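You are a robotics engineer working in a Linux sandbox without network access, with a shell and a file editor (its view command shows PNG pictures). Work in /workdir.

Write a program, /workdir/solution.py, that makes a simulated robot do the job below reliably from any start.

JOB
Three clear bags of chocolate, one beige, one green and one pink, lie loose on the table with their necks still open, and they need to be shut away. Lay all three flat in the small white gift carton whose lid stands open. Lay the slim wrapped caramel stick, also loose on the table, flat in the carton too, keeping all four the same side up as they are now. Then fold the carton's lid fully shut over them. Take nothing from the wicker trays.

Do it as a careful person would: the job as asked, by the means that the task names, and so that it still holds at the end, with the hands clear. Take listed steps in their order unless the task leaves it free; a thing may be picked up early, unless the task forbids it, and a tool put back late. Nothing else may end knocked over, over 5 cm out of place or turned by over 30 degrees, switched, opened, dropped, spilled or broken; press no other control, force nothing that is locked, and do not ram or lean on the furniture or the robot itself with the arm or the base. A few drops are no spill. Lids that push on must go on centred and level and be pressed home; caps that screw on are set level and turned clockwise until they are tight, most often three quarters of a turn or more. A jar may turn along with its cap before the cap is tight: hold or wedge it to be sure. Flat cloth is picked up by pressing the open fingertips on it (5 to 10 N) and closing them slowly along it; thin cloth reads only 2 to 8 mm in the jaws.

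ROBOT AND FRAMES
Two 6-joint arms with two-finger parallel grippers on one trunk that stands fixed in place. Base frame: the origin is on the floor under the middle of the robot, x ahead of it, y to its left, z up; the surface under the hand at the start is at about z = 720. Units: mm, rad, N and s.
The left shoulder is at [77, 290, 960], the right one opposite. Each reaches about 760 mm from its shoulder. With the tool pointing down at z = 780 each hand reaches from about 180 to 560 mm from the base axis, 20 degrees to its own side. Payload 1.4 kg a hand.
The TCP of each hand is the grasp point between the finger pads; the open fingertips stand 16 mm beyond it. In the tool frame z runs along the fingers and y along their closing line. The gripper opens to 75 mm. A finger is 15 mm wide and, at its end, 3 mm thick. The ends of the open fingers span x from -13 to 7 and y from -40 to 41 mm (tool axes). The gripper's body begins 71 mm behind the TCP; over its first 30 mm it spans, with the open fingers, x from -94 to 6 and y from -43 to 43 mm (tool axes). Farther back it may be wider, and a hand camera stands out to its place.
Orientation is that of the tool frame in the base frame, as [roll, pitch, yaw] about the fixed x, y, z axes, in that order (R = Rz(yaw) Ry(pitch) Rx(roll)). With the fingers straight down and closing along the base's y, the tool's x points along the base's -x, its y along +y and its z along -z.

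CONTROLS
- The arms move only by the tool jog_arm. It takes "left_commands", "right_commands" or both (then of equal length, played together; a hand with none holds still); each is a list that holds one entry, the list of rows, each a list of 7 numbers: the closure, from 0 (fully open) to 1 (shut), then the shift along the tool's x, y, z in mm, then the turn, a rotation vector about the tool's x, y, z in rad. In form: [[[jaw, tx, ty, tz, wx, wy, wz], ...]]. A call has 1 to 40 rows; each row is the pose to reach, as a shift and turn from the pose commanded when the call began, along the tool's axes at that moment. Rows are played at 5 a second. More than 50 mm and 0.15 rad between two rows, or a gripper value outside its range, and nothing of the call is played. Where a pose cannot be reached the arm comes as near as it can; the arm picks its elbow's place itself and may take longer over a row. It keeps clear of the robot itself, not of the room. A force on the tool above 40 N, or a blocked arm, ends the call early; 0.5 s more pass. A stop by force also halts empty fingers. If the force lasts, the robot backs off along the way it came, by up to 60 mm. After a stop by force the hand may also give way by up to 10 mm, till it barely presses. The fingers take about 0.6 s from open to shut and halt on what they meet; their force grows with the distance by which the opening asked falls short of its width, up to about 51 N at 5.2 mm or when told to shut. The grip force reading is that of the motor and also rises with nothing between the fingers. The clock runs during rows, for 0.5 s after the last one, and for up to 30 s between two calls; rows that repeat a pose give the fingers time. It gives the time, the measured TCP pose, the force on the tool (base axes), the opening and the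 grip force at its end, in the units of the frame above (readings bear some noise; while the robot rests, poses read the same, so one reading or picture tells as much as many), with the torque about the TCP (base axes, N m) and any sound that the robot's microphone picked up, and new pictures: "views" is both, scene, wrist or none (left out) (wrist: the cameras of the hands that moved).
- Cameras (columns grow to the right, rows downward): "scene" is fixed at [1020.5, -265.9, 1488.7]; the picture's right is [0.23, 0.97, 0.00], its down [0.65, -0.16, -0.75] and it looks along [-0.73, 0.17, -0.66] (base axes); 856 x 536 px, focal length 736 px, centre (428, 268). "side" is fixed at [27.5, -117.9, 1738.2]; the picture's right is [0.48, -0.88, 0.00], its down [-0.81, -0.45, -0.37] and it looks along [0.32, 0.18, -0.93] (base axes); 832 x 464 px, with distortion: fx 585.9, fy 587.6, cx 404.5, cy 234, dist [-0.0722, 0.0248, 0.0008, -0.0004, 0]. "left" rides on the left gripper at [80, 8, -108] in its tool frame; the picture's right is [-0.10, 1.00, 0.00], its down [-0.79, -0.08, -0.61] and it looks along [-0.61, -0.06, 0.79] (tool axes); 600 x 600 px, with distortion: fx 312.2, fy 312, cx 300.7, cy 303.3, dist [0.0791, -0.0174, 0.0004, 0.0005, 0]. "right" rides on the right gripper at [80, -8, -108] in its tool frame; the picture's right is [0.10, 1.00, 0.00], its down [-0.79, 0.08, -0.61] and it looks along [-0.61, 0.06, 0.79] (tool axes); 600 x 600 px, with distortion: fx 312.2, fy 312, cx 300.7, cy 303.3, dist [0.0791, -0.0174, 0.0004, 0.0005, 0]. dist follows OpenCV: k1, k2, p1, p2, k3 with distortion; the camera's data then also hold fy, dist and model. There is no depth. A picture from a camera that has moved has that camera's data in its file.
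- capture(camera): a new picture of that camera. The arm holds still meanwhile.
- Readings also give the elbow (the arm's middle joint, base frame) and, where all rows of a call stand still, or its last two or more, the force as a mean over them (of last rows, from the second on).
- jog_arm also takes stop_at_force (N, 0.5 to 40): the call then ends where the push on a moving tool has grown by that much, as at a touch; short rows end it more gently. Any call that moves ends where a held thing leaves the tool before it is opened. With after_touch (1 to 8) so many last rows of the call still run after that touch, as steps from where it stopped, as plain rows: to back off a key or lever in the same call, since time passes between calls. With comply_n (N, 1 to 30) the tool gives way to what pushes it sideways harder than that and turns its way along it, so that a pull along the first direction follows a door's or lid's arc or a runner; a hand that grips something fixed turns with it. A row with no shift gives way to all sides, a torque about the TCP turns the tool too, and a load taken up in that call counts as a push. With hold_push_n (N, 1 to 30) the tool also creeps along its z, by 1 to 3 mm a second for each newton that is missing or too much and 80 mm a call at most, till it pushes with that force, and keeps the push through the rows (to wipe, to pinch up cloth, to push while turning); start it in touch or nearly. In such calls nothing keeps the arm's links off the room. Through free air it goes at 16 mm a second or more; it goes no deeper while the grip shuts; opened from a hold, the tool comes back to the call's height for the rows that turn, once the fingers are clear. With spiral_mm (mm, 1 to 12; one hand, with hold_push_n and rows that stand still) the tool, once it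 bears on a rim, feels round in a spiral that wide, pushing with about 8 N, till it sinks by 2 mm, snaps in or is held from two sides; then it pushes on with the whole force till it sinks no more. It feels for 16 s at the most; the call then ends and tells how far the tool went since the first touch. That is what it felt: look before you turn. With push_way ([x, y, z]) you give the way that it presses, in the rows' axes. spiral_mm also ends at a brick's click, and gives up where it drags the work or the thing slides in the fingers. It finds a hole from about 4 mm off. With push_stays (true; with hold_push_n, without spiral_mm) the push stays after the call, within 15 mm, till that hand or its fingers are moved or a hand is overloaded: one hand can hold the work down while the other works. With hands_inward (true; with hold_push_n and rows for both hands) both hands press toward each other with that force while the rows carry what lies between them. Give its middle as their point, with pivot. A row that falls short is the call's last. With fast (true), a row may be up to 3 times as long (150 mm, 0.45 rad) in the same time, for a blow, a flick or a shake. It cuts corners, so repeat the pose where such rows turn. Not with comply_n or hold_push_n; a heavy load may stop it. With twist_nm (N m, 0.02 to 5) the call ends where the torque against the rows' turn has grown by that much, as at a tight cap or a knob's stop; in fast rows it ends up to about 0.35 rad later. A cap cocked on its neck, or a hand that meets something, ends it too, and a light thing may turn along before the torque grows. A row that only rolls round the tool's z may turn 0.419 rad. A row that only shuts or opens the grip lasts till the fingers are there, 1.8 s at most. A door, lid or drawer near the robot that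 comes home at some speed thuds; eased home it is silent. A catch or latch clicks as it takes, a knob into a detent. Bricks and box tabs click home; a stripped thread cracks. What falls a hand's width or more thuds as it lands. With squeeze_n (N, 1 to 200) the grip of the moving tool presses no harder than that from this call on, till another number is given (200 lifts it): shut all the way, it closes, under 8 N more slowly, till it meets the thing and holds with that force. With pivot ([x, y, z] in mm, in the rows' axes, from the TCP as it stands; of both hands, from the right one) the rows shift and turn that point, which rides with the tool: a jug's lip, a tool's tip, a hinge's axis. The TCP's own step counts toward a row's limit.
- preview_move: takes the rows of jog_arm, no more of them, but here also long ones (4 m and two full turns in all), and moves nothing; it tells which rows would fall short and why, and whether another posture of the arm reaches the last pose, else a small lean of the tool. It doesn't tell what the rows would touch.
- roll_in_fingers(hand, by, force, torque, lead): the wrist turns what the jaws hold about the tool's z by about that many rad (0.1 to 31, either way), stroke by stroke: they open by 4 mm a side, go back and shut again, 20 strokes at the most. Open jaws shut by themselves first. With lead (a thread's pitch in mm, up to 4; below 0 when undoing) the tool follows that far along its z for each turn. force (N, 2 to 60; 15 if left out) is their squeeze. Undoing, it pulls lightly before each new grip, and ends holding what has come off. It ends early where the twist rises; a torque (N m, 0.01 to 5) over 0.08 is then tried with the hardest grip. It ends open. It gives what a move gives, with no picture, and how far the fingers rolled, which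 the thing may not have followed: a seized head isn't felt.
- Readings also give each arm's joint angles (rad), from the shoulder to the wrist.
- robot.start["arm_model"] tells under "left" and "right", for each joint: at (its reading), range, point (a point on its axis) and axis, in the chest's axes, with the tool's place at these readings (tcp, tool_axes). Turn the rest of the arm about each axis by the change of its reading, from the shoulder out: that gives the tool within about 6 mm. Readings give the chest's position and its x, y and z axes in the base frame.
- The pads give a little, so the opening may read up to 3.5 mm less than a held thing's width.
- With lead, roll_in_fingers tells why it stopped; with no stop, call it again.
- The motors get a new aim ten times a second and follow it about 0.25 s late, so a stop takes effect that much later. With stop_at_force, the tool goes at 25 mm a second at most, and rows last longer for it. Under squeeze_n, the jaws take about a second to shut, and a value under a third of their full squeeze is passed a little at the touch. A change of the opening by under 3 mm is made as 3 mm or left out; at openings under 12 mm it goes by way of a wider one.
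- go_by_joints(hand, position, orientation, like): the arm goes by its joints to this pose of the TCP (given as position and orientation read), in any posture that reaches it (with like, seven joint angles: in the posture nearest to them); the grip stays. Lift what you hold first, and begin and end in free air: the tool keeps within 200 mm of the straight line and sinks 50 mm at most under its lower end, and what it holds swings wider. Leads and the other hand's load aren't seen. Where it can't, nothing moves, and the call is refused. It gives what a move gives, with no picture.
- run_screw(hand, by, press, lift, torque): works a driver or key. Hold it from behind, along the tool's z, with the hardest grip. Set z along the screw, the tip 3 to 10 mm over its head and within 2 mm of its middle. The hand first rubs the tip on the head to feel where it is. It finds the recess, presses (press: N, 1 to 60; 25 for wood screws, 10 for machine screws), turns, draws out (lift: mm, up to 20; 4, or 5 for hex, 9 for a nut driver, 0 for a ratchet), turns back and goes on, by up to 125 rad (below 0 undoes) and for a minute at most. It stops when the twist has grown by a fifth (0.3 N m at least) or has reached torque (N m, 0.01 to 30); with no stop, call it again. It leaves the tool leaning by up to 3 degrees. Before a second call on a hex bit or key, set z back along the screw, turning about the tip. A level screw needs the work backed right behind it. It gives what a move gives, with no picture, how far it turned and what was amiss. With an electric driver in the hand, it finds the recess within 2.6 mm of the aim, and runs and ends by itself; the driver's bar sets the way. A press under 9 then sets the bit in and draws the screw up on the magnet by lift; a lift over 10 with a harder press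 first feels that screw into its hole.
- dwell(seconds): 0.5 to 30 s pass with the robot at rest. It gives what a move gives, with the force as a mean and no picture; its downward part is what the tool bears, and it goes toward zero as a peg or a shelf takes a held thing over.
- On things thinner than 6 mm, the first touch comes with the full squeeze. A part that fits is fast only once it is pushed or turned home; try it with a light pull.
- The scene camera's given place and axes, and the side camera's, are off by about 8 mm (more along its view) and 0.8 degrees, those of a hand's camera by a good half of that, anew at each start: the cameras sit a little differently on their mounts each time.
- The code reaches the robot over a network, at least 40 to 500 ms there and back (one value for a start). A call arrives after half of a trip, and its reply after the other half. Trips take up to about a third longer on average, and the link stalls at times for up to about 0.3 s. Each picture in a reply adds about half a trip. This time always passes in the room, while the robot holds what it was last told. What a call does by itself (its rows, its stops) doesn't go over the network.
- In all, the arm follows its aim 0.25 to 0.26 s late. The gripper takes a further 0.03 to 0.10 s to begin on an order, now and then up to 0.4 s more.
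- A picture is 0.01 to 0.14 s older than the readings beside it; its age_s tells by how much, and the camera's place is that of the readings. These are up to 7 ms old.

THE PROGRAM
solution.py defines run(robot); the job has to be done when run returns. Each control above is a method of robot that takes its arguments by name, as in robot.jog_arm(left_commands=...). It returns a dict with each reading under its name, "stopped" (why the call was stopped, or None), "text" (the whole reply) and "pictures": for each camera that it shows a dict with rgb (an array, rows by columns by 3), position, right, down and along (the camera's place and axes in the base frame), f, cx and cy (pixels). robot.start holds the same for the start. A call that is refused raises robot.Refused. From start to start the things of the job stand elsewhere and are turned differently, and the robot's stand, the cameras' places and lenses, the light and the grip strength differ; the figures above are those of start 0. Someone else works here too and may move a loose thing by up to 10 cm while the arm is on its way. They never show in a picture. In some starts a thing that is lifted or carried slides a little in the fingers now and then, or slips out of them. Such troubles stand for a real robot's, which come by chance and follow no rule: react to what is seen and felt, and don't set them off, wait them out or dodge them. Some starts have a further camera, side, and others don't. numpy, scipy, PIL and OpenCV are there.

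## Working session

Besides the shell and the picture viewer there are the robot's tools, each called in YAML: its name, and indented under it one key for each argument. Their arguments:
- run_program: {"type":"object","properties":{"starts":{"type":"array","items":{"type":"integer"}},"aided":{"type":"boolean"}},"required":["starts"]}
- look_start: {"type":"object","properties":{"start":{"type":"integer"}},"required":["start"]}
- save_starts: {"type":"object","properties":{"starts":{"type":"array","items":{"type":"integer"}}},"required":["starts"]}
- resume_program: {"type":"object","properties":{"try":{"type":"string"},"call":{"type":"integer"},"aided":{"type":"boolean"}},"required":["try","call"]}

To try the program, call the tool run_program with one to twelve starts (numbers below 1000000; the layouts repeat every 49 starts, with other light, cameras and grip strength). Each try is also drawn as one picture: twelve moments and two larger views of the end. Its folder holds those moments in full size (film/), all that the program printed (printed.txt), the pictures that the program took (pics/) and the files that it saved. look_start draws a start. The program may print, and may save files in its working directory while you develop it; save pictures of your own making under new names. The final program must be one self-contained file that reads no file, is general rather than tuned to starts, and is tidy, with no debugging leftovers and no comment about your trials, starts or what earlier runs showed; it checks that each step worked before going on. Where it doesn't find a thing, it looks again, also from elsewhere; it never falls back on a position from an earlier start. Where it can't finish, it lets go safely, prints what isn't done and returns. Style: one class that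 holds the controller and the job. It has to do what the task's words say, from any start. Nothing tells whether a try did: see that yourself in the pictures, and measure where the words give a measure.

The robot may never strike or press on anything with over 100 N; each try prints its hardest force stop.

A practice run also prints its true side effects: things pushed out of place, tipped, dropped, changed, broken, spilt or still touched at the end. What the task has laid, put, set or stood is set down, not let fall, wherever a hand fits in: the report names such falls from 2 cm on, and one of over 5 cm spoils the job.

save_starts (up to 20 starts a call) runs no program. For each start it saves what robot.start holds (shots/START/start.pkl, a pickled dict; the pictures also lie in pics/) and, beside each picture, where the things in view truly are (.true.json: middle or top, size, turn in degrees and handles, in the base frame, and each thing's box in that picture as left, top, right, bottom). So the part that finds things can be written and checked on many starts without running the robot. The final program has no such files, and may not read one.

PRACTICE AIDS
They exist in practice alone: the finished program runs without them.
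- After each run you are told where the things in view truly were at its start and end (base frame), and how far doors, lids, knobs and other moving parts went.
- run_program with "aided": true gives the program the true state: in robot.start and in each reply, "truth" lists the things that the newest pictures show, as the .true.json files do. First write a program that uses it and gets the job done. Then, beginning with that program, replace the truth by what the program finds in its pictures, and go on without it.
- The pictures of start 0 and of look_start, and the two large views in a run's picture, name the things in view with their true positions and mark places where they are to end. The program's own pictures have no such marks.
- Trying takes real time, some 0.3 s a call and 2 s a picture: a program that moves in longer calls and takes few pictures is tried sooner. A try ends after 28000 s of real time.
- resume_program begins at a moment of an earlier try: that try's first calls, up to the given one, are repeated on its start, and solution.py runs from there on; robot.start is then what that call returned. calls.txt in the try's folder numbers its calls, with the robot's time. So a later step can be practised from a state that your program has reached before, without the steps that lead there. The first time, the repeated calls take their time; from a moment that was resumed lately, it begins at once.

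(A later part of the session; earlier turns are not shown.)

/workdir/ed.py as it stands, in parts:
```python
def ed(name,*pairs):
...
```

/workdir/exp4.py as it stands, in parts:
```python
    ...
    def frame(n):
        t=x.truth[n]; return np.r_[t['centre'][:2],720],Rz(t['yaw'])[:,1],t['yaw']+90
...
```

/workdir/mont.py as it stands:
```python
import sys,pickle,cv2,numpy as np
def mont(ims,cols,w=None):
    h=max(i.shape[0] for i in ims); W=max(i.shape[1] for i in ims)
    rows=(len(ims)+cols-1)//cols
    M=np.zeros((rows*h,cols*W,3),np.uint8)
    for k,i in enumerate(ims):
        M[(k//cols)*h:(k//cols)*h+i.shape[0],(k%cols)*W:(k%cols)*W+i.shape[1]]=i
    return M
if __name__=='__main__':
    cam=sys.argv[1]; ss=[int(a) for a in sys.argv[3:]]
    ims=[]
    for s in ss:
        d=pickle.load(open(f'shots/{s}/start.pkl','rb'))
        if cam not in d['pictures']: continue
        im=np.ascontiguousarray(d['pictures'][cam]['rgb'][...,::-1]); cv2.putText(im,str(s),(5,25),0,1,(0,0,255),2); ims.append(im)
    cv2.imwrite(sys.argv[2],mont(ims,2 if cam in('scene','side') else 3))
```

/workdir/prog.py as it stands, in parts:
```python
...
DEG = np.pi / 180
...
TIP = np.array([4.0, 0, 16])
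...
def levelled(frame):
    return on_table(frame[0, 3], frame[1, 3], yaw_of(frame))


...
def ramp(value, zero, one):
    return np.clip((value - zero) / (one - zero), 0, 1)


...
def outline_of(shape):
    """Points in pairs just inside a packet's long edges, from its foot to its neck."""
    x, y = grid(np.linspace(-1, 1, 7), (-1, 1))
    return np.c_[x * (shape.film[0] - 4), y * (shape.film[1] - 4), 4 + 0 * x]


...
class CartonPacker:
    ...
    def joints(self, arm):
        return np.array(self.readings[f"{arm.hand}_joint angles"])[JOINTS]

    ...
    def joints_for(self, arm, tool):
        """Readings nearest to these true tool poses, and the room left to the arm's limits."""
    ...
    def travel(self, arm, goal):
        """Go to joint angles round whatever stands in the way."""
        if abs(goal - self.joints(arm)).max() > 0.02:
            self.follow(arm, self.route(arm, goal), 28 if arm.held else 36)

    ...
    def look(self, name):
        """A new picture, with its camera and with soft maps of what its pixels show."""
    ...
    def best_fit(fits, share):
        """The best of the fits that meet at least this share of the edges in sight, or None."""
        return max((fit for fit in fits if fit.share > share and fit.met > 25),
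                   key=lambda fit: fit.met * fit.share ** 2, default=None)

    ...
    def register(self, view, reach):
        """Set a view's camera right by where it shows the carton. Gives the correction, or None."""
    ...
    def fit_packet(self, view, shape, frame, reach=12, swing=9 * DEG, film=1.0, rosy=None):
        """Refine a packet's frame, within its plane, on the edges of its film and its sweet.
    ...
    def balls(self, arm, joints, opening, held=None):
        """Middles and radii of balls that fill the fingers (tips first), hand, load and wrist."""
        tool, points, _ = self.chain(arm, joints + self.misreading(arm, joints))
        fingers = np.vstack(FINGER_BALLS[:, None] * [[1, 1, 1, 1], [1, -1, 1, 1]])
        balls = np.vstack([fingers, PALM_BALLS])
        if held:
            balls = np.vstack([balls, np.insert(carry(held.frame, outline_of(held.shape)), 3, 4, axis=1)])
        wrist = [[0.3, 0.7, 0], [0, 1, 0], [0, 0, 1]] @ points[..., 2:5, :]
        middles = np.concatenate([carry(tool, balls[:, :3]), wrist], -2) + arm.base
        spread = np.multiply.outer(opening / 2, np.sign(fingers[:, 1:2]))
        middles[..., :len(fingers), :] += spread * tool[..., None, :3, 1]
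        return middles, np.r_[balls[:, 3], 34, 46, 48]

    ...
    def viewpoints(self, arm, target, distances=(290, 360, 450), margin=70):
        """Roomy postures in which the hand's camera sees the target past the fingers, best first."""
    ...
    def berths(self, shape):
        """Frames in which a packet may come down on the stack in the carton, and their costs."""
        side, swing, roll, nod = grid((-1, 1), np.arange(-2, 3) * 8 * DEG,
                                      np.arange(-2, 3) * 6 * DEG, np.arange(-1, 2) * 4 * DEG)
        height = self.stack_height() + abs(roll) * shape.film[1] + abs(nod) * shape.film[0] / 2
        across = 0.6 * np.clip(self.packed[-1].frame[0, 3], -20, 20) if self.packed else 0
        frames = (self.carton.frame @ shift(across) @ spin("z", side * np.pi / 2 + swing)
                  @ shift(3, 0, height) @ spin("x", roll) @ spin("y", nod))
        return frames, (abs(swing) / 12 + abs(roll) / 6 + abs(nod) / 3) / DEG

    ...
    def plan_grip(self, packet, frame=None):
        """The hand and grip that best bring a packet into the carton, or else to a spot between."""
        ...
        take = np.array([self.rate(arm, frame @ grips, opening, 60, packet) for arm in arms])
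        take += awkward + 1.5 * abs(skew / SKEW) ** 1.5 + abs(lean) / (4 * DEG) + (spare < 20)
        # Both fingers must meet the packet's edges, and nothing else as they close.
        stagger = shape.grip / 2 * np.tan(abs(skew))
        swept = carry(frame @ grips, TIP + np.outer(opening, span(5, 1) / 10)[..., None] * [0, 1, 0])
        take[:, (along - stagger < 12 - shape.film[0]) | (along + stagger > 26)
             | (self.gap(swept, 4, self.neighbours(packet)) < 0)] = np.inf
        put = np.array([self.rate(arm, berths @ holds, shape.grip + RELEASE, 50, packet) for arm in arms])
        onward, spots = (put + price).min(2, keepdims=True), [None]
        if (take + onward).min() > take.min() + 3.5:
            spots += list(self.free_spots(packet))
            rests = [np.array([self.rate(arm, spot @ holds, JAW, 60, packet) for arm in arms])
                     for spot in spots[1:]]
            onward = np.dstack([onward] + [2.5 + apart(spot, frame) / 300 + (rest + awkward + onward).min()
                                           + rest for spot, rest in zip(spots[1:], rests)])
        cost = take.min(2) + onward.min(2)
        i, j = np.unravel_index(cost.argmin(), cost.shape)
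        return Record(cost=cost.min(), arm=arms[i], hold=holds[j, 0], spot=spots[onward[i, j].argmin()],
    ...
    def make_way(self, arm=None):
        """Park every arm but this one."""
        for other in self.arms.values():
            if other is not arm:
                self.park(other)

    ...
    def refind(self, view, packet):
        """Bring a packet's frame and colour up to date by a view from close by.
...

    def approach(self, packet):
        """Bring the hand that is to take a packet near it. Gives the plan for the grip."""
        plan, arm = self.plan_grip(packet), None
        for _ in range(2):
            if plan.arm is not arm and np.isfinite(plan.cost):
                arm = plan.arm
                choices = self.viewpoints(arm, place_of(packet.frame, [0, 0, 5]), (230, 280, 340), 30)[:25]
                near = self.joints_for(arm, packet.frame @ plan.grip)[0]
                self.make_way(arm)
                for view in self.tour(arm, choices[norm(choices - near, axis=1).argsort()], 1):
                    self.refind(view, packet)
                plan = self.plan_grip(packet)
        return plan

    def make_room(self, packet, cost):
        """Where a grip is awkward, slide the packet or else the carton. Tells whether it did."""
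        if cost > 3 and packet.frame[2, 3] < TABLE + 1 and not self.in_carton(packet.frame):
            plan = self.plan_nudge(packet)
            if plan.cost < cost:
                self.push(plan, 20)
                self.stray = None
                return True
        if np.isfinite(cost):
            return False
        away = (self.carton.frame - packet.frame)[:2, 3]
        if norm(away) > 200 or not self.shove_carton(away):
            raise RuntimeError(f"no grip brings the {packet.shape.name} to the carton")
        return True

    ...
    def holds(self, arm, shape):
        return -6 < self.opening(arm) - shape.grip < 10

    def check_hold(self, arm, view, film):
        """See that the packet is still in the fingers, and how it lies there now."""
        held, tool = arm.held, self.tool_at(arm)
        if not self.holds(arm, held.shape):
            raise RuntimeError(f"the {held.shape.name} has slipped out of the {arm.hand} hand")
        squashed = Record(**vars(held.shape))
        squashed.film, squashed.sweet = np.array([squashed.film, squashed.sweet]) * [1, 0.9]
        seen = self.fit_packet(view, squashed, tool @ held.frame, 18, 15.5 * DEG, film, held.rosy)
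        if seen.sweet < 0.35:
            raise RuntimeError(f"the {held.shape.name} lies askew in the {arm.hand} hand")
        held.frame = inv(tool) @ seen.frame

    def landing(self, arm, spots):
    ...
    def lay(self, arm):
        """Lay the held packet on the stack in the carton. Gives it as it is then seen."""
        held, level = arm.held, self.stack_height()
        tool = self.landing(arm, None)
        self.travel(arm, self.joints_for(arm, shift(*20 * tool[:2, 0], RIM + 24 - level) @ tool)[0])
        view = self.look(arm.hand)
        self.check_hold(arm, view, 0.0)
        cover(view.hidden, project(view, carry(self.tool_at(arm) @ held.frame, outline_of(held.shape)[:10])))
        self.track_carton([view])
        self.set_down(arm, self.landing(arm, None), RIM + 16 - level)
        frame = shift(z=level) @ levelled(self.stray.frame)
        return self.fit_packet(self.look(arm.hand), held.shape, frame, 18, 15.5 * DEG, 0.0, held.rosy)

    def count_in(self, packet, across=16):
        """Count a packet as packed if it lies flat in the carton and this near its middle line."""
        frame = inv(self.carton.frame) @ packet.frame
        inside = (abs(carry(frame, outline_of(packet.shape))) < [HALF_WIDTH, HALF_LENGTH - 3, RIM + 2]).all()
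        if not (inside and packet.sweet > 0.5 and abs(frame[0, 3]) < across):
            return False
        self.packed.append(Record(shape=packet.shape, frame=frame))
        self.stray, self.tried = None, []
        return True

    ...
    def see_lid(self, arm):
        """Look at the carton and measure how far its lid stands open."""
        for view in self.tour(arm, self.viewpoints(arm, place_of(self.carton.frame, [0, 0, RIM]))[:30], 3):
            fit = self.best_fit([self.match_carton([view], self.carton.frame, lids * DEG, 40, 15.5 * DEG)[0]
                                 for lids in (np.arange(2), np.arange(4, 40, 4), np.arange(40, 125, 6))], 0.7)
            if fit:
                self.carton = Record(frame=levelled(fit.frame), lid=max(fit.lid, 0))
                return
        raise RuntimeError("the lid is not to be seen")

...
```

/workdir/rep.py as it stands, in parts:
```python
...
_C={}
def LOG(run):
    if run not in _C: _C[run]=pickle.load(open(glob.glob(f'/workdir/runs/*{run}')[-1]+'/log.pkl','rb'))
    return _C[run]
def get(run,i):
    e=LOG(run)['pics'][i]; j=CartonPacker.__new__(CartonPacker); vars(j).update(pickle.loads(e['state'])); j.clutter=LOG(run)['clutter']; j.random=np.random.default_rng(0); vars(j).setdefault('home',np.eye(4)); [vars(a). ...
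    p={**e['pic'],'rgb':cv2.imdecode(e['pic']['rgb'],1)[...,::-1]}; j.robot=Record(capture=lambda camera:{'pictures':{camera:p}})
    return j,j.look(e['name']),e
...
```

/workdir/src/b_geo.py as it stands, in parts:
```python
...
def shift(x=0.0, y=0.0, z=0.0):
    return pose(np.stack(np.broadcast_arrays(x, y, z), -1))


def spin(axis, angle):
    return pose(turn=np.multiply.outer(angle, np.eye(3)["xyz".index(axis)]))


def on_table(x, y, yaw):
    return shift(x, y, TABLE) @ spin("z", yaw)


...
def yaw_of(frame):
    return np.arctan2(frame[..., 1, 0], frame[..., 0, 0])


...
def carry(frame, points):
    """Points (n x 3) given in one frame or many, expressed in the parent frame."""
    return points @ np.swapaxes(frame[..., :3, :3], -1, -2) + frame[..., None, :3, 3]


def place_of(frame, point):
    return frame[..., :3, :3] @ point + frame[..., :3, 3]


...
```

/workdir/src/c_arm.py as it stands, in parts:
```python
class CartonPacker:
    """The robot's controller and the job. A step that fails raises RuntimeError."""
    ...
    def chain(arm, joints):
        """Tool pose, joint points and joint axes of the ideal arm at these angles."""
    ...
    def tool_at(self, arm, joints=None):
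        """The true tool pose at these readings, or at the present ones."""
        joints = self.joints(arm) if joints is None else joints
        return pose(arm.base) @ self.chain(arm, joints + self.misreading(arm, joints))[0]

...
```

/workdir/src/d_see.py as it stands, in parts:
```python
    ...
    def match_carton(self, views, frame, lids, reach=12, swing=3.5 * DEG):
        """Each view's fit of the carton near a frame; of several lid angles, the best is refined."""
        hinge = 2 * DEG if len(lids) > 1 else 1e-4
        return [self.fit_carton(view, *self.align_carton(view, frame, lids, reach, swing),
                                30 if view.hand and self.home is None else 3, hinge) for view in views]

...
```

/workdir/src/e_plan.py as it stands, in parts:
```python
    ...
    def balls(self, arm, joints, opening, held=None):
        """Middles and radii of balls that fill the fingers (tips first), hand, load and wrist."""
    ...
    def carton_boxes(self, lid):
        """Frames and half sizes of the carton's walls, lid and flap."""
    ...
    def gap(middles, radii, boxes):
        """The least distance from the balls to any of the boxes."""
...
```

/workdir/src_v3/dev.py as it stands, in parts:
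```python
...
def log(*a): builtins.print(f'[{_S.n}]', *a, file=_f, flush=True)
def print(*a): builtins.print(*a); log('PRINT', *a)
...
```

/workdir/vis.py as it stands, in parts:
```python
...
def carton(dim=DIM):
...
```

```bash
cd /workdir && cat rep.py ed.py build.sh L.sh; ls runs; cat t30.py t34.py
```

```text
import sys,pickle,glob,time,os
from mont import mont
exec(open('/workdir/prog.py').read())
np.set_printoptions(precision=2,suppress=True,linewidth=190)
cv2.setNumThreads(1)
_C={}
def LOG(run):
    if run not in _C: _C[run]=pickle.load(open(glob.glob(f'/workdir/runs/*{run}')[-1]+'/log.pkl','rb'))
    return _C[run]
def get(run,i):
    e=LOG(run)['pics'][i]; j=CartonPacker.__new__(CartonPacker); vars(j).update(pickle.loads(e['state'])); j.clutter=LOG(run)['clutter']; j.random=np.random.default_rng(0); vars(j).setdefault('home',np.eye(4)); [vars(a).setdefault('base',np.zeros(3)) for a in j.arms.values()]
    p={**e['pic'],'rgb':cv2.imdecode(e['pic']['rgb'],1)[...,::-1]}; j.robot=Record(capture=lambda camera:{'pictures':{camera:p}})
    return j,j.look(e['name']),e
def draw(j,v,carton=None,packets=()):
    im=np.ascontiguousarray(v.rgb[...,::-1]).astype(np.uint8); c=carton or j.carton
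    if c:
        pts,_=carton_edges((inv(c.frame)@v.camera)[:3,3],c.lid)
        for u in project(v,carry(c.frame,pts)): cv2.circle(im,tuple(np.round(u*8).astype(int).tolist()),10,(0,0,255),-1,shift=3)
    for p in packets:
        for m,h,z in((0,p.shape.film,4),(p.shape.sweet_at,p.shape.sweet,p.shape.thick-1)):
            cv2.polylines(im,[np.round(8*project(v,carry(p.frame,np.array([[m+a*h[0],b*h[1],z] for a,b in((1,1),(1,-1),(-1,-1),(-1,1))])))).astype(np.int32)],True,(255,0,0),1,shift=3)
    return im
if __name__=='__main__':
    ims=[]
    for a in sys.argv[1:]:
        if '_' in a: run=a; continue
        j,v,e=get(run,int(a)); arm=j.arms.get(v.name)
        im=draw(j,v,None,j.loose+([Record(shape=arm.held.shape,frame=j.tool_at(arm)@arm.held.frame)] if arm and arm.held else []))
        im=im[:450] if v.hand else im; k=min(480/im.shape[1],360/im.shape[0]); im=cv2.resize(im,None,fx=k,fy=k,interpolation=cv2.INTER_AREA)
        cv2.putText(im,f"{a} {e['why']}",(4,16),0,.55,(255,0,0),2); ims.append(im)
    cv2.imwrite('/workdir/v/a.png',mont(ims,min(3,len(ims))))
def ed(name,*pairs):
    p=f'/workdir/src/{name}.py'; s=open(p).read()
    for a,b in zip(pairs[::2],pairs[1::2]):
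        if isinstance(a,tuple):
            i=s.index(a[0]); k=s.index(a[1],i) if a[1] else len(s); s=s[:i]+b+s[k:]
        else:
            assert s.count(a)==1,(name,s.count(a),a); s=s.replace(a,b)
    open(p,'w').write(s)
#!/bin/sh
cd /workdir; cat src/a_head.py src/b_geo.py src/c_arm.py src/d_see.py src/e_plan.py src/f_job.py > prog.py
if [ "$1" = final ]; then cp prog.py solution.py; else cat prog.py src/dev.py > solution.py; fi
if [ "$1" = drop ]; then sed -i 's/^_DROP = \[\]/_DROP = list(np.random.default_rng().permutation([15, 40, 60, 85]))/' solution.py; fi
python3 -c "import ast;ast.parse(open('solution.py').read())"; wc -l prog.py
#!/bin/bash
# L.sh run pattern before after
grep -v "track_carton\|attempt\|PRINT.*was stopped" /workdir/runs/*$1/out.txt | grep -B$3 -A$4 -m${5:-1} "$2" | sed 's/fit_packet //; s/ tilt0//; s/ sz[78]//; s/  */ /g; s/ c0.00//; s/ rot\[[^]]*\]//' | cut -c1-${W:-160}
007_start0
008_start0
010_start1
010_start18
010_start20
010_start28
010_start4
010_start7
011_start0
012_start1
012_start16
012_start18
012_start20
012_start25
012_start29
013_start1
014_start1
014_start3
014_start6
014_start9
015_start1
015_start10
015_start13
015_start14
015_start18
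015_start2
015_start22
015_start23
015_start26
015_start5
015_start6
015_start9
016_start1
016_start13
016_start14
016_start23
016_start26
016_start5
017_start11
017_start12
017_start15
017_start17
017_start6
017_start9
018_start19
018_start21
018_start24
018_start27
018_start60
018_start8
from rep import *
N=['filled almond bag','filled matcha bag','filled strawberry bag','spare caramel slim stick']
def stack(e):
    t=e['truth']['gift carton']; C=inv(on_table(*t.get('top',t.get('centre'))[:2],t['yaw']*DEG)); o=[]
    for n in N:
        t=e['truth'][n]; f=C@shift(*t['centre'])@spin('z',(t['yaw']+90)*DEG); sa=-13 if 'stick' in n else -20
        o.append((f[2,3],f"x{f[0,3]:3.0f} y{f[1,3]:3.0f} z{f[2,3]:2.0f} sw{place_of(f,[sa,0,0])[1]:3.0f}{'+' if f[1,0]>0 else '-'} t{t.get('tilt')}"))
    return ' | '.join(s for z,s in sorted(o))
for p in sorted(sum([glob.glob(f'runs/{a}*/log.pkl') for a in sys.argv[1:]],[])):
    run=p.split('/')[1]; L=LOG(run)['pics']; k=[i for i,e in enumerate(L) if e['why']=='lay']
    print(f'{run[1:3]}_{run[9:]:3}',stack(L[k[-1]])); del L; import rep; rep._C.clear()
from rep import *
for run in sys.argv[1:]:
    last=None
    for i,e in enumerate(LOG(run)['pics']):
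        t=e['truth']['gift carton']; c=np.r_[t.get('top',t.get('centre'))[:2],t['yaw']]
        if last is not None and abs(c-last).max()>2.5: print(run,i,e['call'],e['why'],c-last)
        last=c
```

```bash
cd /workdir && export OMP_NUM_THREADS=1 OPENBLAS_NUM_THREADS=1; python3 t34.py 018_start60; grep -n "^\[1[0-4][0-9]\]" runs/018_start60/out.txt | cut -c1-200 | head -50; cat > t35.py <<'E'
from rep import *
run='018_start60'
L=LOG(run)
for i,e in enumerate(L['pics']):
    if 125<=e['call']<=133: print(i,e['call'],e['why'],{k.split()[1]:(v.get('centre',v.get('top')),v['yaw'],v.get('tilt')) for k,v in e['truth'].items()})
for m in L['moves']:
    if 127<=m['n']<=132: print(m['n'],m['why'],m['held'],m['W'].shape)
E
python3 t35.py
```

```text
018_start60 45 131 lay [-34.  38.  20.]
40:[104] track_carton [330.4 206.  720. ]/131.8 lid121.0 ERR [0.3 1.8 0. ]/0.8
41:[104] note_packets p35 bag 2.21 [ 349. -154.] | car 2.18 [610. 382.]
42:[104] plan_grip 0.9 left p30 s-10 l0 a-12 w74 
43:[106] best_packet p36 refind o0.70 s0.78 r-0.12 t1.39 ERR matcha [-10.1  -6.5   8. ]/2.0 sz8 tilt0
44:[106] plan_grip 0.7 left p30 s-10 l0 a-12 w74 
45:[109] best_packet p37 refind o0.13 s0.34 r0.02 t0.46 ERR matcha [-4.8 78.6 -7. ]/12.5 sz8 tilt0
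46:[109] PRINT Setback: the bag is not where it was seen.
47:[116] track_carton [330.6 206.2 720. ]/131.8 lid121.0 ERR [0.3 1.6 0. ]/0.8
48:[116] note_packets p41 car 2.17 [609. 383.] | bag 2.16 [ 347. -245.]
49:[116] plan_grip 1.8 right p45 s-10 l0 a5 w74 
50:[118] best_packet p42 refind o0.74 s0.85 r-0.14 t1.46 ERR matcha [-5.2 -4.8  8. ]/2.0 sz8 tilt0
51:[118] plan_grip 2.3 right p45 s-20 l0 a5 w75 
52:[120] best_packet p43 refind o0.68 s0.56 r-0.11 t1.18 ERR matcha [-13.2  -0.9   5. ]/-1.0 sz8 tilt0
53:[126] lower h1.4 d[ 1.  -0.2] rot[ 0.2 -0.9 -0.7] F[-2.9, -0.1, 2.6]
54:[127] set_jaw w41.7
55:[129] fit_packet p44 pick o0.07 s0.44 r-0.11 c0.62 t0.85 moved[-14.9  -1.8   0. ]/3.0 ERR matcha [-33.6  -4.8   3.9]/2.6 sz8 tilt12
56:[131] fit_packet p45 lay o0.03 s0.30 r-0.11 c0.40 t0.52 moved[17.9 -1.4  0. ]/-4.5 ERR matcha [-16.3  -1.    9.8]/-1.5 sz8 tilt23
57:[131] PRINT Setback: the bag lies askew in the right hand.
58:[142] lower h-0.4 d[5.6 4. ] rot[-0.4 -0.9  0.4] F[2.2, 0.8, 0.3]Traceback (most recent call last):
  File "/workdir/t35.py", line 5, in <module>
    if 125<=e['call']<=133: print(i,e['call'],e['why'],{k.split()[1]:(v.get('centre',v.get('top')),v['yaw'],v.get('tilt')) for k,v in e['truth'].items()})
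                                                                                                   ~^^^^^^^
KeyError: 'yaw'
```

```bash
cd /workdir && export OMP_NUM_THREADS=1 OPENBLAS_NUM_THREADS=1; cat > t35.py <<'E'
from rep import *
run='018_start60'
L=LOG(run)
j,v,e=get(run,44); arm=j.arms['right']
for i in (43,44,45):
    t=L['pics'][i]['truth']['filled matcha bag']; print(i,t['centre'],t['yaw'],t.get('tilt'),t['size'])
for m in L['moves']:
    if m['n']==129:
        W=np.vstack([m['here'],m['W']])
        Q=np.concatenate([np.linspace(p,q,7) for p,q in zip(W,W[1:])])
        mid,rad=j.balls(arm,Q,42.,arm.held)
        B=j.carton_boxes(j.carton.lid); C=inv(j.carton.frame)
        for q,m_ in zip(Q,mid):
            g=[j.gap(m_[s][None],rad[s],B)[0] for s in (slice(0,22),slice(22,34),slice(34,48),slice(48,51))]
            T=j.tool_at(arm,q); H=C@T@arm.held.frame
            pts=j.chain(arm,q)[1]
            print(np.round(g),H[:3,3].round(),(np.arcsin(H[2,0])/DEG).round(),(yaw_of(H)/DEG).round(),'elbow',carry(C,pts)[2].round(),carry(C,pts)[3].round())
E
python3 t35.py
```

```text
43 [346.0, -241.0, 724.0] -104.0 0 [50.0, 128.0, 8.0]
44 [355.0, -241.0, 757.0] -124.0 12 [50.0, 128.0, 8.0]
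45 [352.0, 215.0, 772.0] -52.0 23 [50.0, 128.0, 8.0]
[291. 258. 291. 278.] [-332.  288.   37.] 0.0 -166.0 elbow [-211.  448.  494.] [-229.  338.  268.]
[292. 259. 291. 280.] [-332.  287.   43.] 0.0 -166.0 elbow [-210.  455.  496.] [-229.  338.  273.]
[293. 259. 291. 283.] [-332.  287.   48.] 0.0 -166.0 elbow [-209.  462.  498.] [-229.  337.  279.]
[294. 260. 291. 287.] [-332.  287.   54.] 0.0 -166.0 elbow [-208.  469.  499.] [-229.  337.  285.]
[296. 261. 292. 290.] [-332.  287.   60.] 0.0 -166.0 elbow [-207.  476.  500.] [-229.  337.  291.]
[298. 263. 292. 294.] [-332.  287.   66.] 0.0 -166.0 elbow [-206.  483.  502.] [-229.  338.  297.]
[300. 265. 293. 298.] [-332.  288.   72.] 0.0 -166.0 elbow [-205.  490.  502.] [-229.  338.  303.]
[300. 265. 293. 298.] [-332.  288.   72.] 0.0 -166.0 elbow [-205.  490.  502.] [-229.  338.  303.]
[289. 256. 282. 291.] [-327.  273.   73.] -0.0 -164.0 elbow [-205.  483.  502.] [-227.  328.  304.]
[278. 248. 270. 284.] [-322.  259.   74.] -0.0 -162.0 elbow [-204.  477.  501.] [-223.  318.  305.]
[267. 239. 259. 277.] [-316.  245.   75.] -1.0 -159.0 elbow [-204.  470.  499.] [-220.  308.  306.]
[255. 230. 247. 270.] [-309.  232.   75.] -1.0 -157.0 elbow [-203.  463.  498.] [-216.  298.  307.]
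[244. 222. 235. 263.] [-303.  218.   76.] -1.0 -155.0 elbow [-202.  456.  496.] [-212.  288.  308.]
[233. 213. 223. 256.] [-295.  205.   76.] -1.0 -152.0 elbow [-200.  449.  495.] [-207.  279.  309.]
[233. 213. 223. 256.] [-295.  205.   76.] -1.0 -152.0 elbow [-200.  449.  495.] [-207.  279.  309.]
[200. 187. 188. 236.] [-270.  166.   77.] -2.0 -145.0 elbow [-194.  429.  488.] [-191.  251.  310.]
[166. 162. 151. 217.] [-241.  130.   77.] -2.0 -138.0 elbow [-186.  410.  480.] [-171.  225.  309.]
[132. 137. 115. 201.] [-208.   98.   77.] -2.0 -130.0 elbow [-176.  393.  471.] [-148.  202.  308.]
[100. 115.  80. 187.] [-171.   69.   75.] -2.0 -123.0 elbow [-163.  377.  460.] [-123.  182.  306.]
[ 64.  95.  49. 174.] [-131.   44.   73.] -2.0 -116.0 elbow [-149.  363.  448.] [-95. 164. 302.]
[ 34.  82.  33. 145.] [-89.  23.  70.] -2.0 -108.0 elbow [-133.  351.  434.] [-66. 150. 297.]
[ 34.  82.  33. 145.] [-89.  23.  70.] -2.0 -108.0 elbow [-133.  351.  434.] [-66. 150. 297.]
[ 30.  78.  30. 135.] [-75.  17.  69.] -1.0 -106.0 elbow [-128.  348.  430.] [-55. 147. 296.]
[ 33.  74.  28. 125.] [-60.  12.  68.] -1.0 -103.0 elbow [-122.  345.  425.] [-45. 143. 294.]
[ 30.  70.  28. 116.] [-45.   7.  66.] -1.0 -101.0 elbow [-116.  342.  420.] [-35. 140. 292.]
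[ 27.  67.  26. 106.] [-30.   3.  65.] -1.0 -98.0 elbow [-111.  339.  415.] [-24. 138. 290.]
[30. 60. 29. 97.] [-14.  -1.  64.] -0.0 -96.0 elbow [-105.  337.  409.] [-13. 136. 288.]
[36. 47. 28. 88.] [ 1. -4. 63.] -0.0 -93.0 elbow [-99. 335. 404.] [ -3. 134. 285.]
[36. 47. 28. 88.] [ 1. -4. 63.] -0.0 -93.0 elbow [-99. 335. 404.] [ -3. 134. 285.]
[36. 47. 28. 88.] [ 1. -4. 63.] -0.0 -93.0 elbow [-99. 335. 404.] [ -3. 134. 285.]
[36. 47. 28. 88.] [ 1. -4. 63.] -0.0 -93.0 elbow [-99. 335. 404.] [ -3. 134. 285.]
[36. 47. 28. 88.] [ 1. -4. 63.] -0.0 -93.0 elbow [-99. 335. 404.] [ -3. 134. 285.]
[36. 47. 28. 88.] [ 1. -4. 63.] -0.0 -93.0 elbow [-99. 335. 404.] [ -3. 134. 285.]
[36. 47. 28. 88.] [ 1. -4. 63.] -0.0 -93.0 elbow [-99. 335. 404.] [ -3. 134. 285.]
[36. 47. 28. 88.] [ 1. -4. 63.] -0.0 -93.0 elbow [-99. 335. 404.] [ -3. 134. 285.]
```

```bash
cd /workdir && export OMP_NUM_THREADS=1 OPENBLAS_NUM_THREADS=1; cat > t36.py <<'E'
from rep import *
import rep
N=['filled almond bag','filled matcha bag','filled strawberry bag','spare caramel slim stick']
R=[]
for p in sorted(glob.glob('runs/01[4568]*/log.pkl')):
    run=p.split('/')[1]; L=LOG(run)['pics']
    for i,e in enumerate(L):
        if e['why'] not in('lay','pick'): continue
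        j=CartonPacker.__new__(CartonPacker); vars(j).update(pickle.loads(e['state'])); [vars(a).setdefault('base',np.zeros(3)) for a in j.arms.values()]
        arm=j.arms.get(e['name'])
        if not arm or not arm.held: continue
        T=j.tool_at(arm); H=T@arm.held.frame
        n=min(N,key=lambda n:norm(H[:3,3]-e['truth'][n]['centre'])); t=e['truth'][n]
        F=shift(*t['centre'])@spin('z',(t['yaw']+90)*DEG)
        along=place_of(inv(F)@T,TIP)[0]; hold=inv(arm.held.frame)
        R.append((e['why'],'stick' in n,np.arcsin(-hold[2,0])/DEG,np.sign(hold[0,0]),along,place_of(hold,TIP)[0],t.get('tilt'),np.arcsin(H[2,0])/DEG,run[1:3]+'_'+run[9:],i))
    rep._C.clear()
pickle.dump(R,open('t36.pkl','wb'))
for st in (False,True):
  for r in sorted([r for r in R if r[0]=='lay' and r[1]==st],key=lambda r:(round(r[2]),r[3],r[4])): print(f'{"S" if st else "B"} p{r[2]:.0f} f{r[3]:.0f} true{r[4]:.0f} est{r[5]:.0f} t{r[6]} {r[8]}',end=' | ')
  print()
E
python3 t36.py
```

```text
B p-15 f-1 true18 est20 t3 15_10 | B p-15 f1 true-26 est-26 t2 15_18 | B p-7 f-1 true-12 est-9 t0 16_5 | B p-7 f-1 true-6 est-4 t1 16_5 | B p-7 f1 true-15 est-17 t1 18_21 | B p-7 f1 true-15 est-16 t1 15_10 | B p0 f-1 true-16 est-13 t1 15_18 | B p0 f-1 true-14 est-14 t0 15_22 | B p0 f-1 true-11 est-12 t3 15_18 | B p0 f-1 true-2 est-0 t6 18_21 | B p0 f-1 true-1 est4 t1 15_2 | B p0 f1 true-13 est-12 t1 18_21 | B p7 f-1 true-21 est-16 t1 18_60 | B p7 f-1 true-17 est-16 t0 18_19 | B p7 f-1 true-15 est-14 t0 18_24 | B p7 f-1 true-13 est-13 t0 18_27 | B p7 f-1 true-12 est-10 t1 16_14 | B p7 f-1 true-12 est-11 t1 15_6 | B p7 f-1 true-12 est-12 t0 15_2 | B p7 f-1 true-12 est-13 t0 18_19 | B p7 f-1 true-11 est-10 t0 14_3 | B p7 f-1 true-10 est-9 t1 16_23 | B p7 f-1 true-10 est-11 t1 16_13 | B p7 f-1 true-9 est-12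 t6 14_6 | B p7 f1 true-13 est-14 t1 15_9 | B p7 f1 true-11 est-13 t1 16_1 | B p7 f1 true-10 est-13 t1 18_60 | B p8 f-1 true-12 est-11 t1 16_14 | B p15 f-1 true-22 est-19 t3 18_27 | B p15 f-1 true-14 est-15 t14 14_3 | B p15 f-1 true-14 est-12 t3 16_1 | B p15 f-1 true-13 est-12 t0 15_22 | B p15 f-1 true-11 est-11 t1 15_2 | B p15 f-1 true-10 est-15 t1 14_1 | B p15 f-1 true1 est1 t0 15_9 | B p15 f1 true-17 est-16 t2 16_26 | B p15 f1 true-16 est-18 t1 16_13 | B p15 f1 true-14 est-10 t1 16_14 | B p15 f1 true-14 est-12 t1 15_9 | B p15 f1 true-10 est-11 t0 18_8 | B p15 f1 true-7 est-11 t1 15_10 | B p23 f-1 true-19 est-21 t1 14_3 | B p23 f-1 true-17 est-14 t1 18_24 | B p23 f-1 true-15 est-11 t1 15_6 | B p23 f1 true-19 est-20 t1 16_23 | B p23 f1 true-13 est-17 t0 16_5 | B p23 f1 true-11 est-15 t1 16_1 | B p23 f1 true-11 est-10 t3 14_1 | B p23 f1 true-6 est-10 t1 18_19 | B p30 f-1 true-15 est-11 t1 18_60 | B p30 f1 true-28 est-28 t2 14_1 | B p30 f1 true-12 est-16 t2 16_13 | B p30 f1 true-12 est-15 t0 15_6 | B p30 f1 true-1 est-6 t1 18_24 | B p38 f-1 true-12 est-2 t1 15_22 | B p38 f-1 true-10 est-8 t1 16_26 | B p38 f-1 true-3 est-1 t2 16_26 | B p45 f-1 true-52 est-34 t5 18_27 | B p45 f-1 true-23 est-16 t1 16_23 | B p45 f-1 true-14 est20 t23 18_60 | B p45 f1 true-9 est-23 t7 18_8 | B p45 f1 true-9 est-30 t1 18_8 | B p45 f1 true2 est-8 t1 18_8 | 
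S p-7 f-1 true3 est5 t1 15_18 | S p0 f1 true-13 est-12 t4 18_21 | S p7 f-1 true-15 est-12 t1 15_10 | S p7 f-1 true-15 est-14 t5 18_24 | S p7 f-1 true-14 est-12 t1 18_27 | S p7 f1 true-16 est-12 t0 16_13 | S p7 f1 true-15 est-8 t5 14_3 | S p7 f1 true-15 est-10 t0 16_5 | S p8 f-1 true-30 est-30 t8 16_1 | S p15 f-1 true-13 est-11 t1 16_14 | S p23 f-1 true-11 est-8 t0 15_6 | S p30 f-1 true-21 est-13 t1 18_60 | S p30 f-1 true-10 est-6 t1 15_9 | S p38 f1 true-21 est-25 t1 16_23 | S p38 f1 true-8 est-14 t1 15_2 | S p45 f-1 true-27 est-11 t2 18_19 | S p45 f-1 true-25 est-5 t1 15_22 | S p45 f-1 true-17 est-5 t5 18_8 | S p45 f1 true9 est-4 t2 16_26 | 
```

```bash
cd /workdir && export OMP_NUM_THREADS=1 OPENBLAS_NUM_THREADS=1; cat > t37.py <<'E'
from rep import *
import rep
for p in sorted(glob.glob('runs/01[45678]*/log.pkl')):
    run=p.split('/')[1]; L=LOG(run)['pics']
    for i,e in enumerate(L):
        if e['why']!='see_lid': continue
        j,v,e=get(run,i); o=[]
        for lids in (np.arange(2), np.arange(4, 40, 4), np.arange(40, 125, 6)):
            f=j.match_carton([v], j.carton.frame, lids * DEG, 40, 15.5 * DEG)[0]
            o.append(f"m{f.met} s{f.share:.2f} l{f.lid/DEG:.1f} z{f.frame[2,3]-720:.0f}")
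        t=[x for k,x in e['truth'].items() if 'lid' in k]
        print(run[1:3]+'_'+run[9:],i,' | '.join(o),[{k:v for k,v in x.items() if k in('size','opened','angle','value')} for x in t])
    rep._C.clear()
E
python3 t37.py
```

```text
14_3 97 m117 s0.95 l0.0 z2 | m95 s0.96 l0.7 z1 | m79 s0.66 l50.3 z-2 [{}]
15_10 54 m86 s0.91 l0.0 z3 | m50 s0.67 l17.9 z2 | m49 s0.66 l81.9 z3 [{}]
15_18 75 m96 s0.94 l0.0 z2 | m62 s0.79 l20.5 z0 | m69 s0.68 l87.1 z2 [{}]
15_2 65 m138 s0.99 l0.0 z1 | m110 s0.99 l1.3 z-2 | m96 s0.76 l68.0 z0 [{}]
15_22 60 m118 s0.94 l0.0 z3 | m82 s0.94 l0.1 z2 | m79 s0.59 l83.3 z2 [{}]
15_6 54 m128 s1.00 l0.0 z1 | m104 s1.00 l0.2 z1 | m78 s0.76 l106.1 z1 [{}]
15_9 66 m118 s0.95 l0.0 z3 | m63 s0.72 l3.4 z2 | m108 s0.76 l100.3 z3 [{}]
16_1 81 m119 s1.00 l0.0 z3 | m99 s1.00 l1.8 z3 | m100 s0.72 l59.0 z3 [{}]
16_13 54 m123 s0.99 l0.0 z2 | m92 s1.00 l0.8 z1 | m65 s0.66 l72.9 z0 [{}]
16_14 66 m118 s0.85 l0.0 z3 | m119 s0.86 l-0.2 z3 | m98 s0.77 l95.1 z-2 [{}]
16_23 73 m127 s0.91 l0.0 z1 | m106 s0.95 l0.7 z-1 | m100 s0.85 l99.4 z1 [{}]
16_26 75 m133 s1.00 l0.0 z1 | m104 s1.00 l0.7 z1 | m95 s0.76 l76.8 z2 [{}]
16_5 54 m91 s0.95 l0.0 z2 | m61 s0.92 l1.1 z1 | m69 s0.65 l87.6 z2 [{}]
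17_12 144 m153 s1.00 l0.0 z-0 | m153 s1.00 l4.0 z-0 | m141 s0.81 l90.1 z0 [{}]
17_15 90 m140 s0.95 l0.0 z3 | m112 s0.94 l0.8 z2 | m106 s0.75 l67.7 z3 [{}]
17_17 112 m122 s0.97 l0.0 z1 | m122 s0.97 l-0.2 z2 | m95 s0.77 l100.1 z2 [{}]
17_6 101 m127 s0.99 l0.0 z1 | m65 s0.72 l2.6 z0 | m75 s0.74 l105.9 z1 [{}]
18_19 54 m100 s1.00 l0.0 z5 | m58 s1.00 l3.2 z2 | m55 s0.70 l84.8 z5 [{}]
18_21 62 m86 s0.86 l0.0 z3 | m60 s0.77 l21.1 z1 | m75 s0.66 l87.2 z3 [{}]
18_24 54 m132 s1.00 l0.0 z2 | m104 s1.00 l0.6 z1 | m94 s0.80 l119.0 z2 [{}]
18_27 55 m103 s0.82 l0.0 z4 | m83 s1.00 l6.7 z2 | m50 s0.50 l54.4 z-3 [{}]
18_27 60 m89 s0.70 l0.0 z9 | m84 s1.00 l6.1 z1 | m47 s0.47 l53.5 z-3 [{}]
18_27 65 m112 s0.90 l0.0 z12 | m83 s0.99 l5.7 z1 | m45 s0.45 l52.1 z-1 [{}]
18_60 72 m102 s1.00 l0.0 z2 | m68 s1.00 l0.6 z1 | m72 s0.76 l87.4 z2 [{}]
18_8 88 m119 s0.94 l0.0 z3 | m95 s0.96 l0.6 z2 | m88 s0.74 l70.9 z3 [{}]
```

```bash
cd /workdir && export OMP_NUM_THREADS=1 OPENBLAS_NUM_THREADS=1; cat > p1.py <<'E'
from ed import ed
ed('e_plan',
'''outline_of(held.shape)), 3, 4, axis=1)])''','''outline_of(held.shape)), 3, 8, axis=1)])''',
'''shift(3, 0, height)''','''shift(1, 0, height)''',
'''        onward, spots = (put + price).min(2, keepdims=True), [None]
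''','''        # A hand that is pitched far sees its load edge on, and so lays it down less exactly.
        onward, spots = (put + price).min(2, keepdims=True) + 5 * ramp(pitch / DEG, 30, 38), [None]
''')
ed('f_job',
('''    def approach(self, packet):''','''    def make_room('''),
'''    def hover(self, arm, frame, near):
        """Bring a hand's camera close over a frame, in a posture near this one. Tells whether it could."""
        choices = self.viewpoints(arm, place_of(frame, [0, 0, 5]), (230, 280, 340), 30)[:25]
        if len(choices):
            self.travel(arm, choices[norm(choices - near, axis=1).argmin()])
        return len(choices) > 0

    def approach(self, packet):
        """Bring the hand that is to take a packet near it. Gives the plan for the grip."""
        plan, arm = self.plan_grip(packet), None
        for _ in range(2):
            if plan.arm is not arm and np.isfinite(plan.cost):
                arm = plan.arm
                self.make_way(arm)
                if self.hover(arm, packet.frame, self.joints_for(arm, packet.frame @ plan.grip)[0]):
                    self.refind(self.look(arm.hand), packet)
                plan = self.plan_grip(packet)
        return plan

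''',
'''        """See that the packet is still in the fingers, and how it lies there now."""''',
'''        """Feel that the packet is still in the fingers and, unless it shows edge on, see how it lies."""''',
'''        squashed = Record(**vars(held.shape))
''','''        if (inv(held.frame) @ arm.mount)[2, 3] < 44:
            return
        squashed = Record(**vars(held.shape))
''',
'''        seen = self.fit_packet(view, squashed, tool @ held.frame, 18, 15.5 * DEG, film, held.rosy)
''','''        seen = self.fit_packet(view, squashed, tool @ held.frame @ BULGE, 18, 15.5 * DEG, film, held.rosy)
'''.replace('BULGE','shift(z=2)').replace('15.5','15.5'),
'''        held.frame = inv(tool) @ seen.frame
''','''        held.frame = inv(tool) @ seen.frame @ shift(z=-2)
''',
'''RIM + 24 - level''','''RIM + 28 - level''',
'''        return self.fit_packet(self.look(arm.hand), held.shape, frame, 18, 15.5 * DEG, 0.0, held.rosy)
''','''        self.hover(arm, frame, self.joints(arm))
        view = self.look(arm.hand)
        self.register(view, 12)
        return self.fit_packet(view, held.shape, frame, 24, 15.5 * DEG, 0.0, held.rosy)
''',
'''HALF_LENGTH - 3''','''HALF_LENGTH - 6''',
('''            fit = self.best_fit([self.match_carton([view], self.carton.frame, lids''','''            if fit:
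                self.carton = Record(frame=levelled(fit.frame), lid=max'''),
'''            fits = [self.match_carton([view], self.carton.frame, lids * DEG, 40, 15.5 * DEG)[0]
                    for lids in (np.arange(2), np.arange(4, 40, 4), np.arange(40, 125, 6))]
            fit = self.best_fit([max(fits, key=lambda fit: fit.share)], 0.7)
''')
E
python3 p1.py; ./build.sh; awk 'length>110' prog.py
cat > t38.py <<'E'
from rep import *
import rep
N=['filled almond bag','filled matcha bag','filled strawberry bag','spare caramel slim stick']
R=[]
for p in sorted(glob.glob('runs/01[568]*/log.pkl')):
    run=p.split('/')[1]; L=LOG(run)['pics']
    for i,e in enumerate(L):
        if e['why'] not in('lay',): continue
        j,v,e=get(run,i); arm=j.arms.get(e['name'])
        if not arm or not arm.held or not j.holds(arm,arm.held.shape): continue
        T=j.tool_at(arm); H=T@arm.held.frame; held=arm.held
        n=min(N,key=lambda n:norm(H[:3,3]-e['truth'][n]['centre'])); t=e['truth'][n]
        F=shift(*t['centre'])@spin('z',(t['yaw']+90)*DEG); hold=inv(arm.held.frame)
        sq = Record(**vars(held.shape)); sq.film, sq.sweet = np.array([sq.film, sq.sweet]) * [1, 0.9]
        o=[]
        for dz in (0,1,2,3,4):
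            s=j.fit_packet(v,sq,H@shift(z=dz),18,15.5*DEG,0.,held.rosy); o.append(((inv(F)@s.frame)[0,3]*np.sign(hold[0,0]),s.sweet))
        R.append((('stick' in n),np.arcsin(-hold[2,0])/DEG,(hold@arm.mount)[2,3],o))
    rep._C.clear()
for st in (0,1):
  for lo,hi in((-20,10),(10,26),(26,33),(33,41),(41,50)):
    r=[x for x in R if x[0]==st and lo<x[1]<hi]; a=np.array([x[3] for x in r])
    print(st,lo,len(r),np.round([x[2] for x in r])[:4],'mean',a[...,0].mean(0).round(1),'sd',a[...,0].std(0).round(1),'sw',a[...,1].mean(0),a[...,1].min(0))
E
python3 t38.py
```

```text
1459 prog.py
        seen = self.fit_packet(view, squashed, tool @ held.frame @ shift(z=2), 18, 15.5 * DEG, film, held.rosy)
0 -20 26 [130. 136. 119. 125.] mean [1.  1.3 1.9 3.1 3.9] sd [1.8 1.8 2.1 3.  3. ] sw [0.83 0.79 0.74 0.7  0.68] [0.66 0.6  0.55 0.55 0.53]
0 10 17 [98. 95. 97. 85.] mean [2.6 3.7 5.1 6.2 7.5] sd [2.7 3.2 3.4 3.5 4.1] sw [0.76 0.74 0.71 0.69 0.66] [0.62 0.64 0.6  0.58 0.54]
0 26 4 [69. 67. 68. 69.] mean [ 6.6  6.6  9.7 10.4 12.6] sd [1.7 0.8 2.2 3.  3.4] sw [0.6  0.56 0.57 0.58 0.59] [0.52 0.52 0.52 0.52 0.55]
0 33 3 [45. 48. 53.] mean [ 3.2  7.6  9.5 10.9 12.9] sd [7.7 4.5 4.5 4.9 5.1] sw [0.5  0.53 0.55 0.55 0.53] [0.47 0.51 0.54 0.53 0.48]
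0 41 6 [31. 35. 34. 28.] mean [16.2 17.4 16.4 16.5 21. ] sd [12.4 10.1 12.3 14.9 10.8] sw [0.52 0.5  0.47 0.45 0.41] [0.31 0.31 0.31 0.3  0.3 ]
1 -20 8 [112. 128. 115. 113.] mean [2.7 3.7 4.4 5.3 5.6] sd [6.  6.1 5.9 6.1 6.5] sw [0.88 0.89 0.9  0.89 0.89] [0.74 0.78 0.81 0.81 0.79]
1 10 2 [87. 94.] mean [ 6.3  7.3  8.3  9.8 11.3] sd [1.  1.  0.  0.5 0. ] sw [0.87 0.83 0.83 0.84 0.84] [0.87 0.82 0.83 0.83 0.81]
1 26 2 [65. 69.] mean [10.3 13.3 14.3 15.8 18.3] sd [0.8 1.2 1.2 1.7 2.2] sw [0.79 0.8  0.81 0.8  0.78] [0.78 0.76 0.75 0.76 0.77]
1 33 2 [53. 49.] mean [ 5.5  7.5  9.5 11.5 13. ] sd [0.5 0.5 0.5 0.5 0. ] sw [0.71 0.69 0.67 0.62 0.58] [0.7  0.65 0.64 0.59 0.55]
1 41 4 [26. 29. 38. 34.] mean [12.9 19.2 25.4 27.1 29.9] sd [2.3 5.  6.9 6.8 5.7] sw [0.56 0.55 0.55 0.52 0.49] [0.54 0.48 0.45 0.43 0.44]
```

```bash
cd /workdir && export OMP_NUM_THREADS=1 OPENBLAS_NUM_THREADS=1; python3 - <<'E'
s=open('t38.py').read()
s=s.replace("        o=[]\n","""        o=[]
        C=pickle.loads(L[i+1]['state'])['carton'].frame; t=e['truth']['gift carton']; F=C@inv(on_table(*t.get('top',t.get('centre'))[:2],t['yaw']*DEG))@F
        if L[i+1]['why']!='lay': continue
""").replace("(0,1,2,3,4)","(-4,-3,-2,-1,0,2)")
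open('t38.py','w').write(s)
E
python3 t38.py
```

```text
0 -20 26 [130. 136. 119. 125.] mean [-1.9 -1.3 -0.5  0.2  0.6  1.5] sd [1.7 1.5 1.6 1.5 1.2 1.5] sw [0.91 0.9  0.89 0.87 0.83 0.74] [0.72 0.65 0.61 0.66 0.66 0.55]
0 10 17 [98. 95. 97. 85.] mean [-2.4 -1.2  0.9  1.8  3.1  5.6] sd [2.7 2.8 2.1 2.  1.9 2.8] sw [0.84 0.84 0.83 0.8  0.76 0.71] [0.63 0.65 0.7  0.7  0.62 0.6 ]
0 26 4 [69. 67. 68. 69.] mean [-2.2  1.8  3.3  5.   7.  10. ] sd [5.2 0.7 0.9 1.3 1.7 2.8] sw [0.66 0.65 0.63 0.61 0.6  0.57] [0.55 0.55 0.56 0.55 0.52 0.52]
0 33 3 [45. 48. 53.] mean [ 0.3  2.   3.7  6.   4.3 10.7] sd [1.4 0.9 1.8 2.2 5.7 2.6] sw [0.63 0.6  0.55 0.5  0.5  0.55] [0.55 0.53 0.51 0.46 0.47 0.54]
0 41 4 [31. 35. 28. 28.] mean [ 7.8 11.  14.  17.2 14.5 15.8] sd [ 3.   3.   2.6  3.  12.5 14. ] sw [0.51 0.51 0.52 0.54 0.57 0.5 ] [0.46 0.43 0.38 0.38 0.42 0.38]
1 -20 7 [112. 128. 115. 113.] mean [0.2 0.3 1.  2.  4.3 6.2] sd [4.9 3.5 3.4 3.7 5.7 5.7] sw [0.83 0.85 0.86 0.87 0.86 0.89] [0.76 0.76 0.78 0.77 0.74 0.81]
1 10 2 [87. 94.] mean [1.4 2.4 3.9 4.9 6.3 8.3] sd [0.2 0.2 0.7 0.7 0.2 0.8] sw [0.87 0.91 0.92 0.91 0.87 0.83] [0.87 0.91 0.91 0.91 0.87 0.83]
1 26 2 [65. 69.] mean [ 2.9  4.9  6.9  7.9  9.9 13.9] sd [0.2 0.8 0.8 0.8 0.8 2.8] sw [0.81 0.85 0.86 0.85 0.79 0.81] [0.75 0.77 0.79 0.8  0.78 0.75]
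1 33 2 [53. 49.] mean [-2.1 -0.1  1.9  3.9  5.4  9.3] sd [0.1 0.1 0.1 0.1 0.6 0.6] sw [0.71 0.73 0.72 0.73 0.71 0.67] [0.7  0.72 0.71 0.73 0.7  0.64]
1 41 4 [26. 29. 38. 34.] mean [ 5.   9.4 11.3 10.5 15.  27.5] sd [3.7 2.7 4.1 5.  3.3 7.1] sw [0.58 0.58 0.58 0.58 0.56 0.55] [0.53 0.53 0.53 0.54 0.54 0.45]
```

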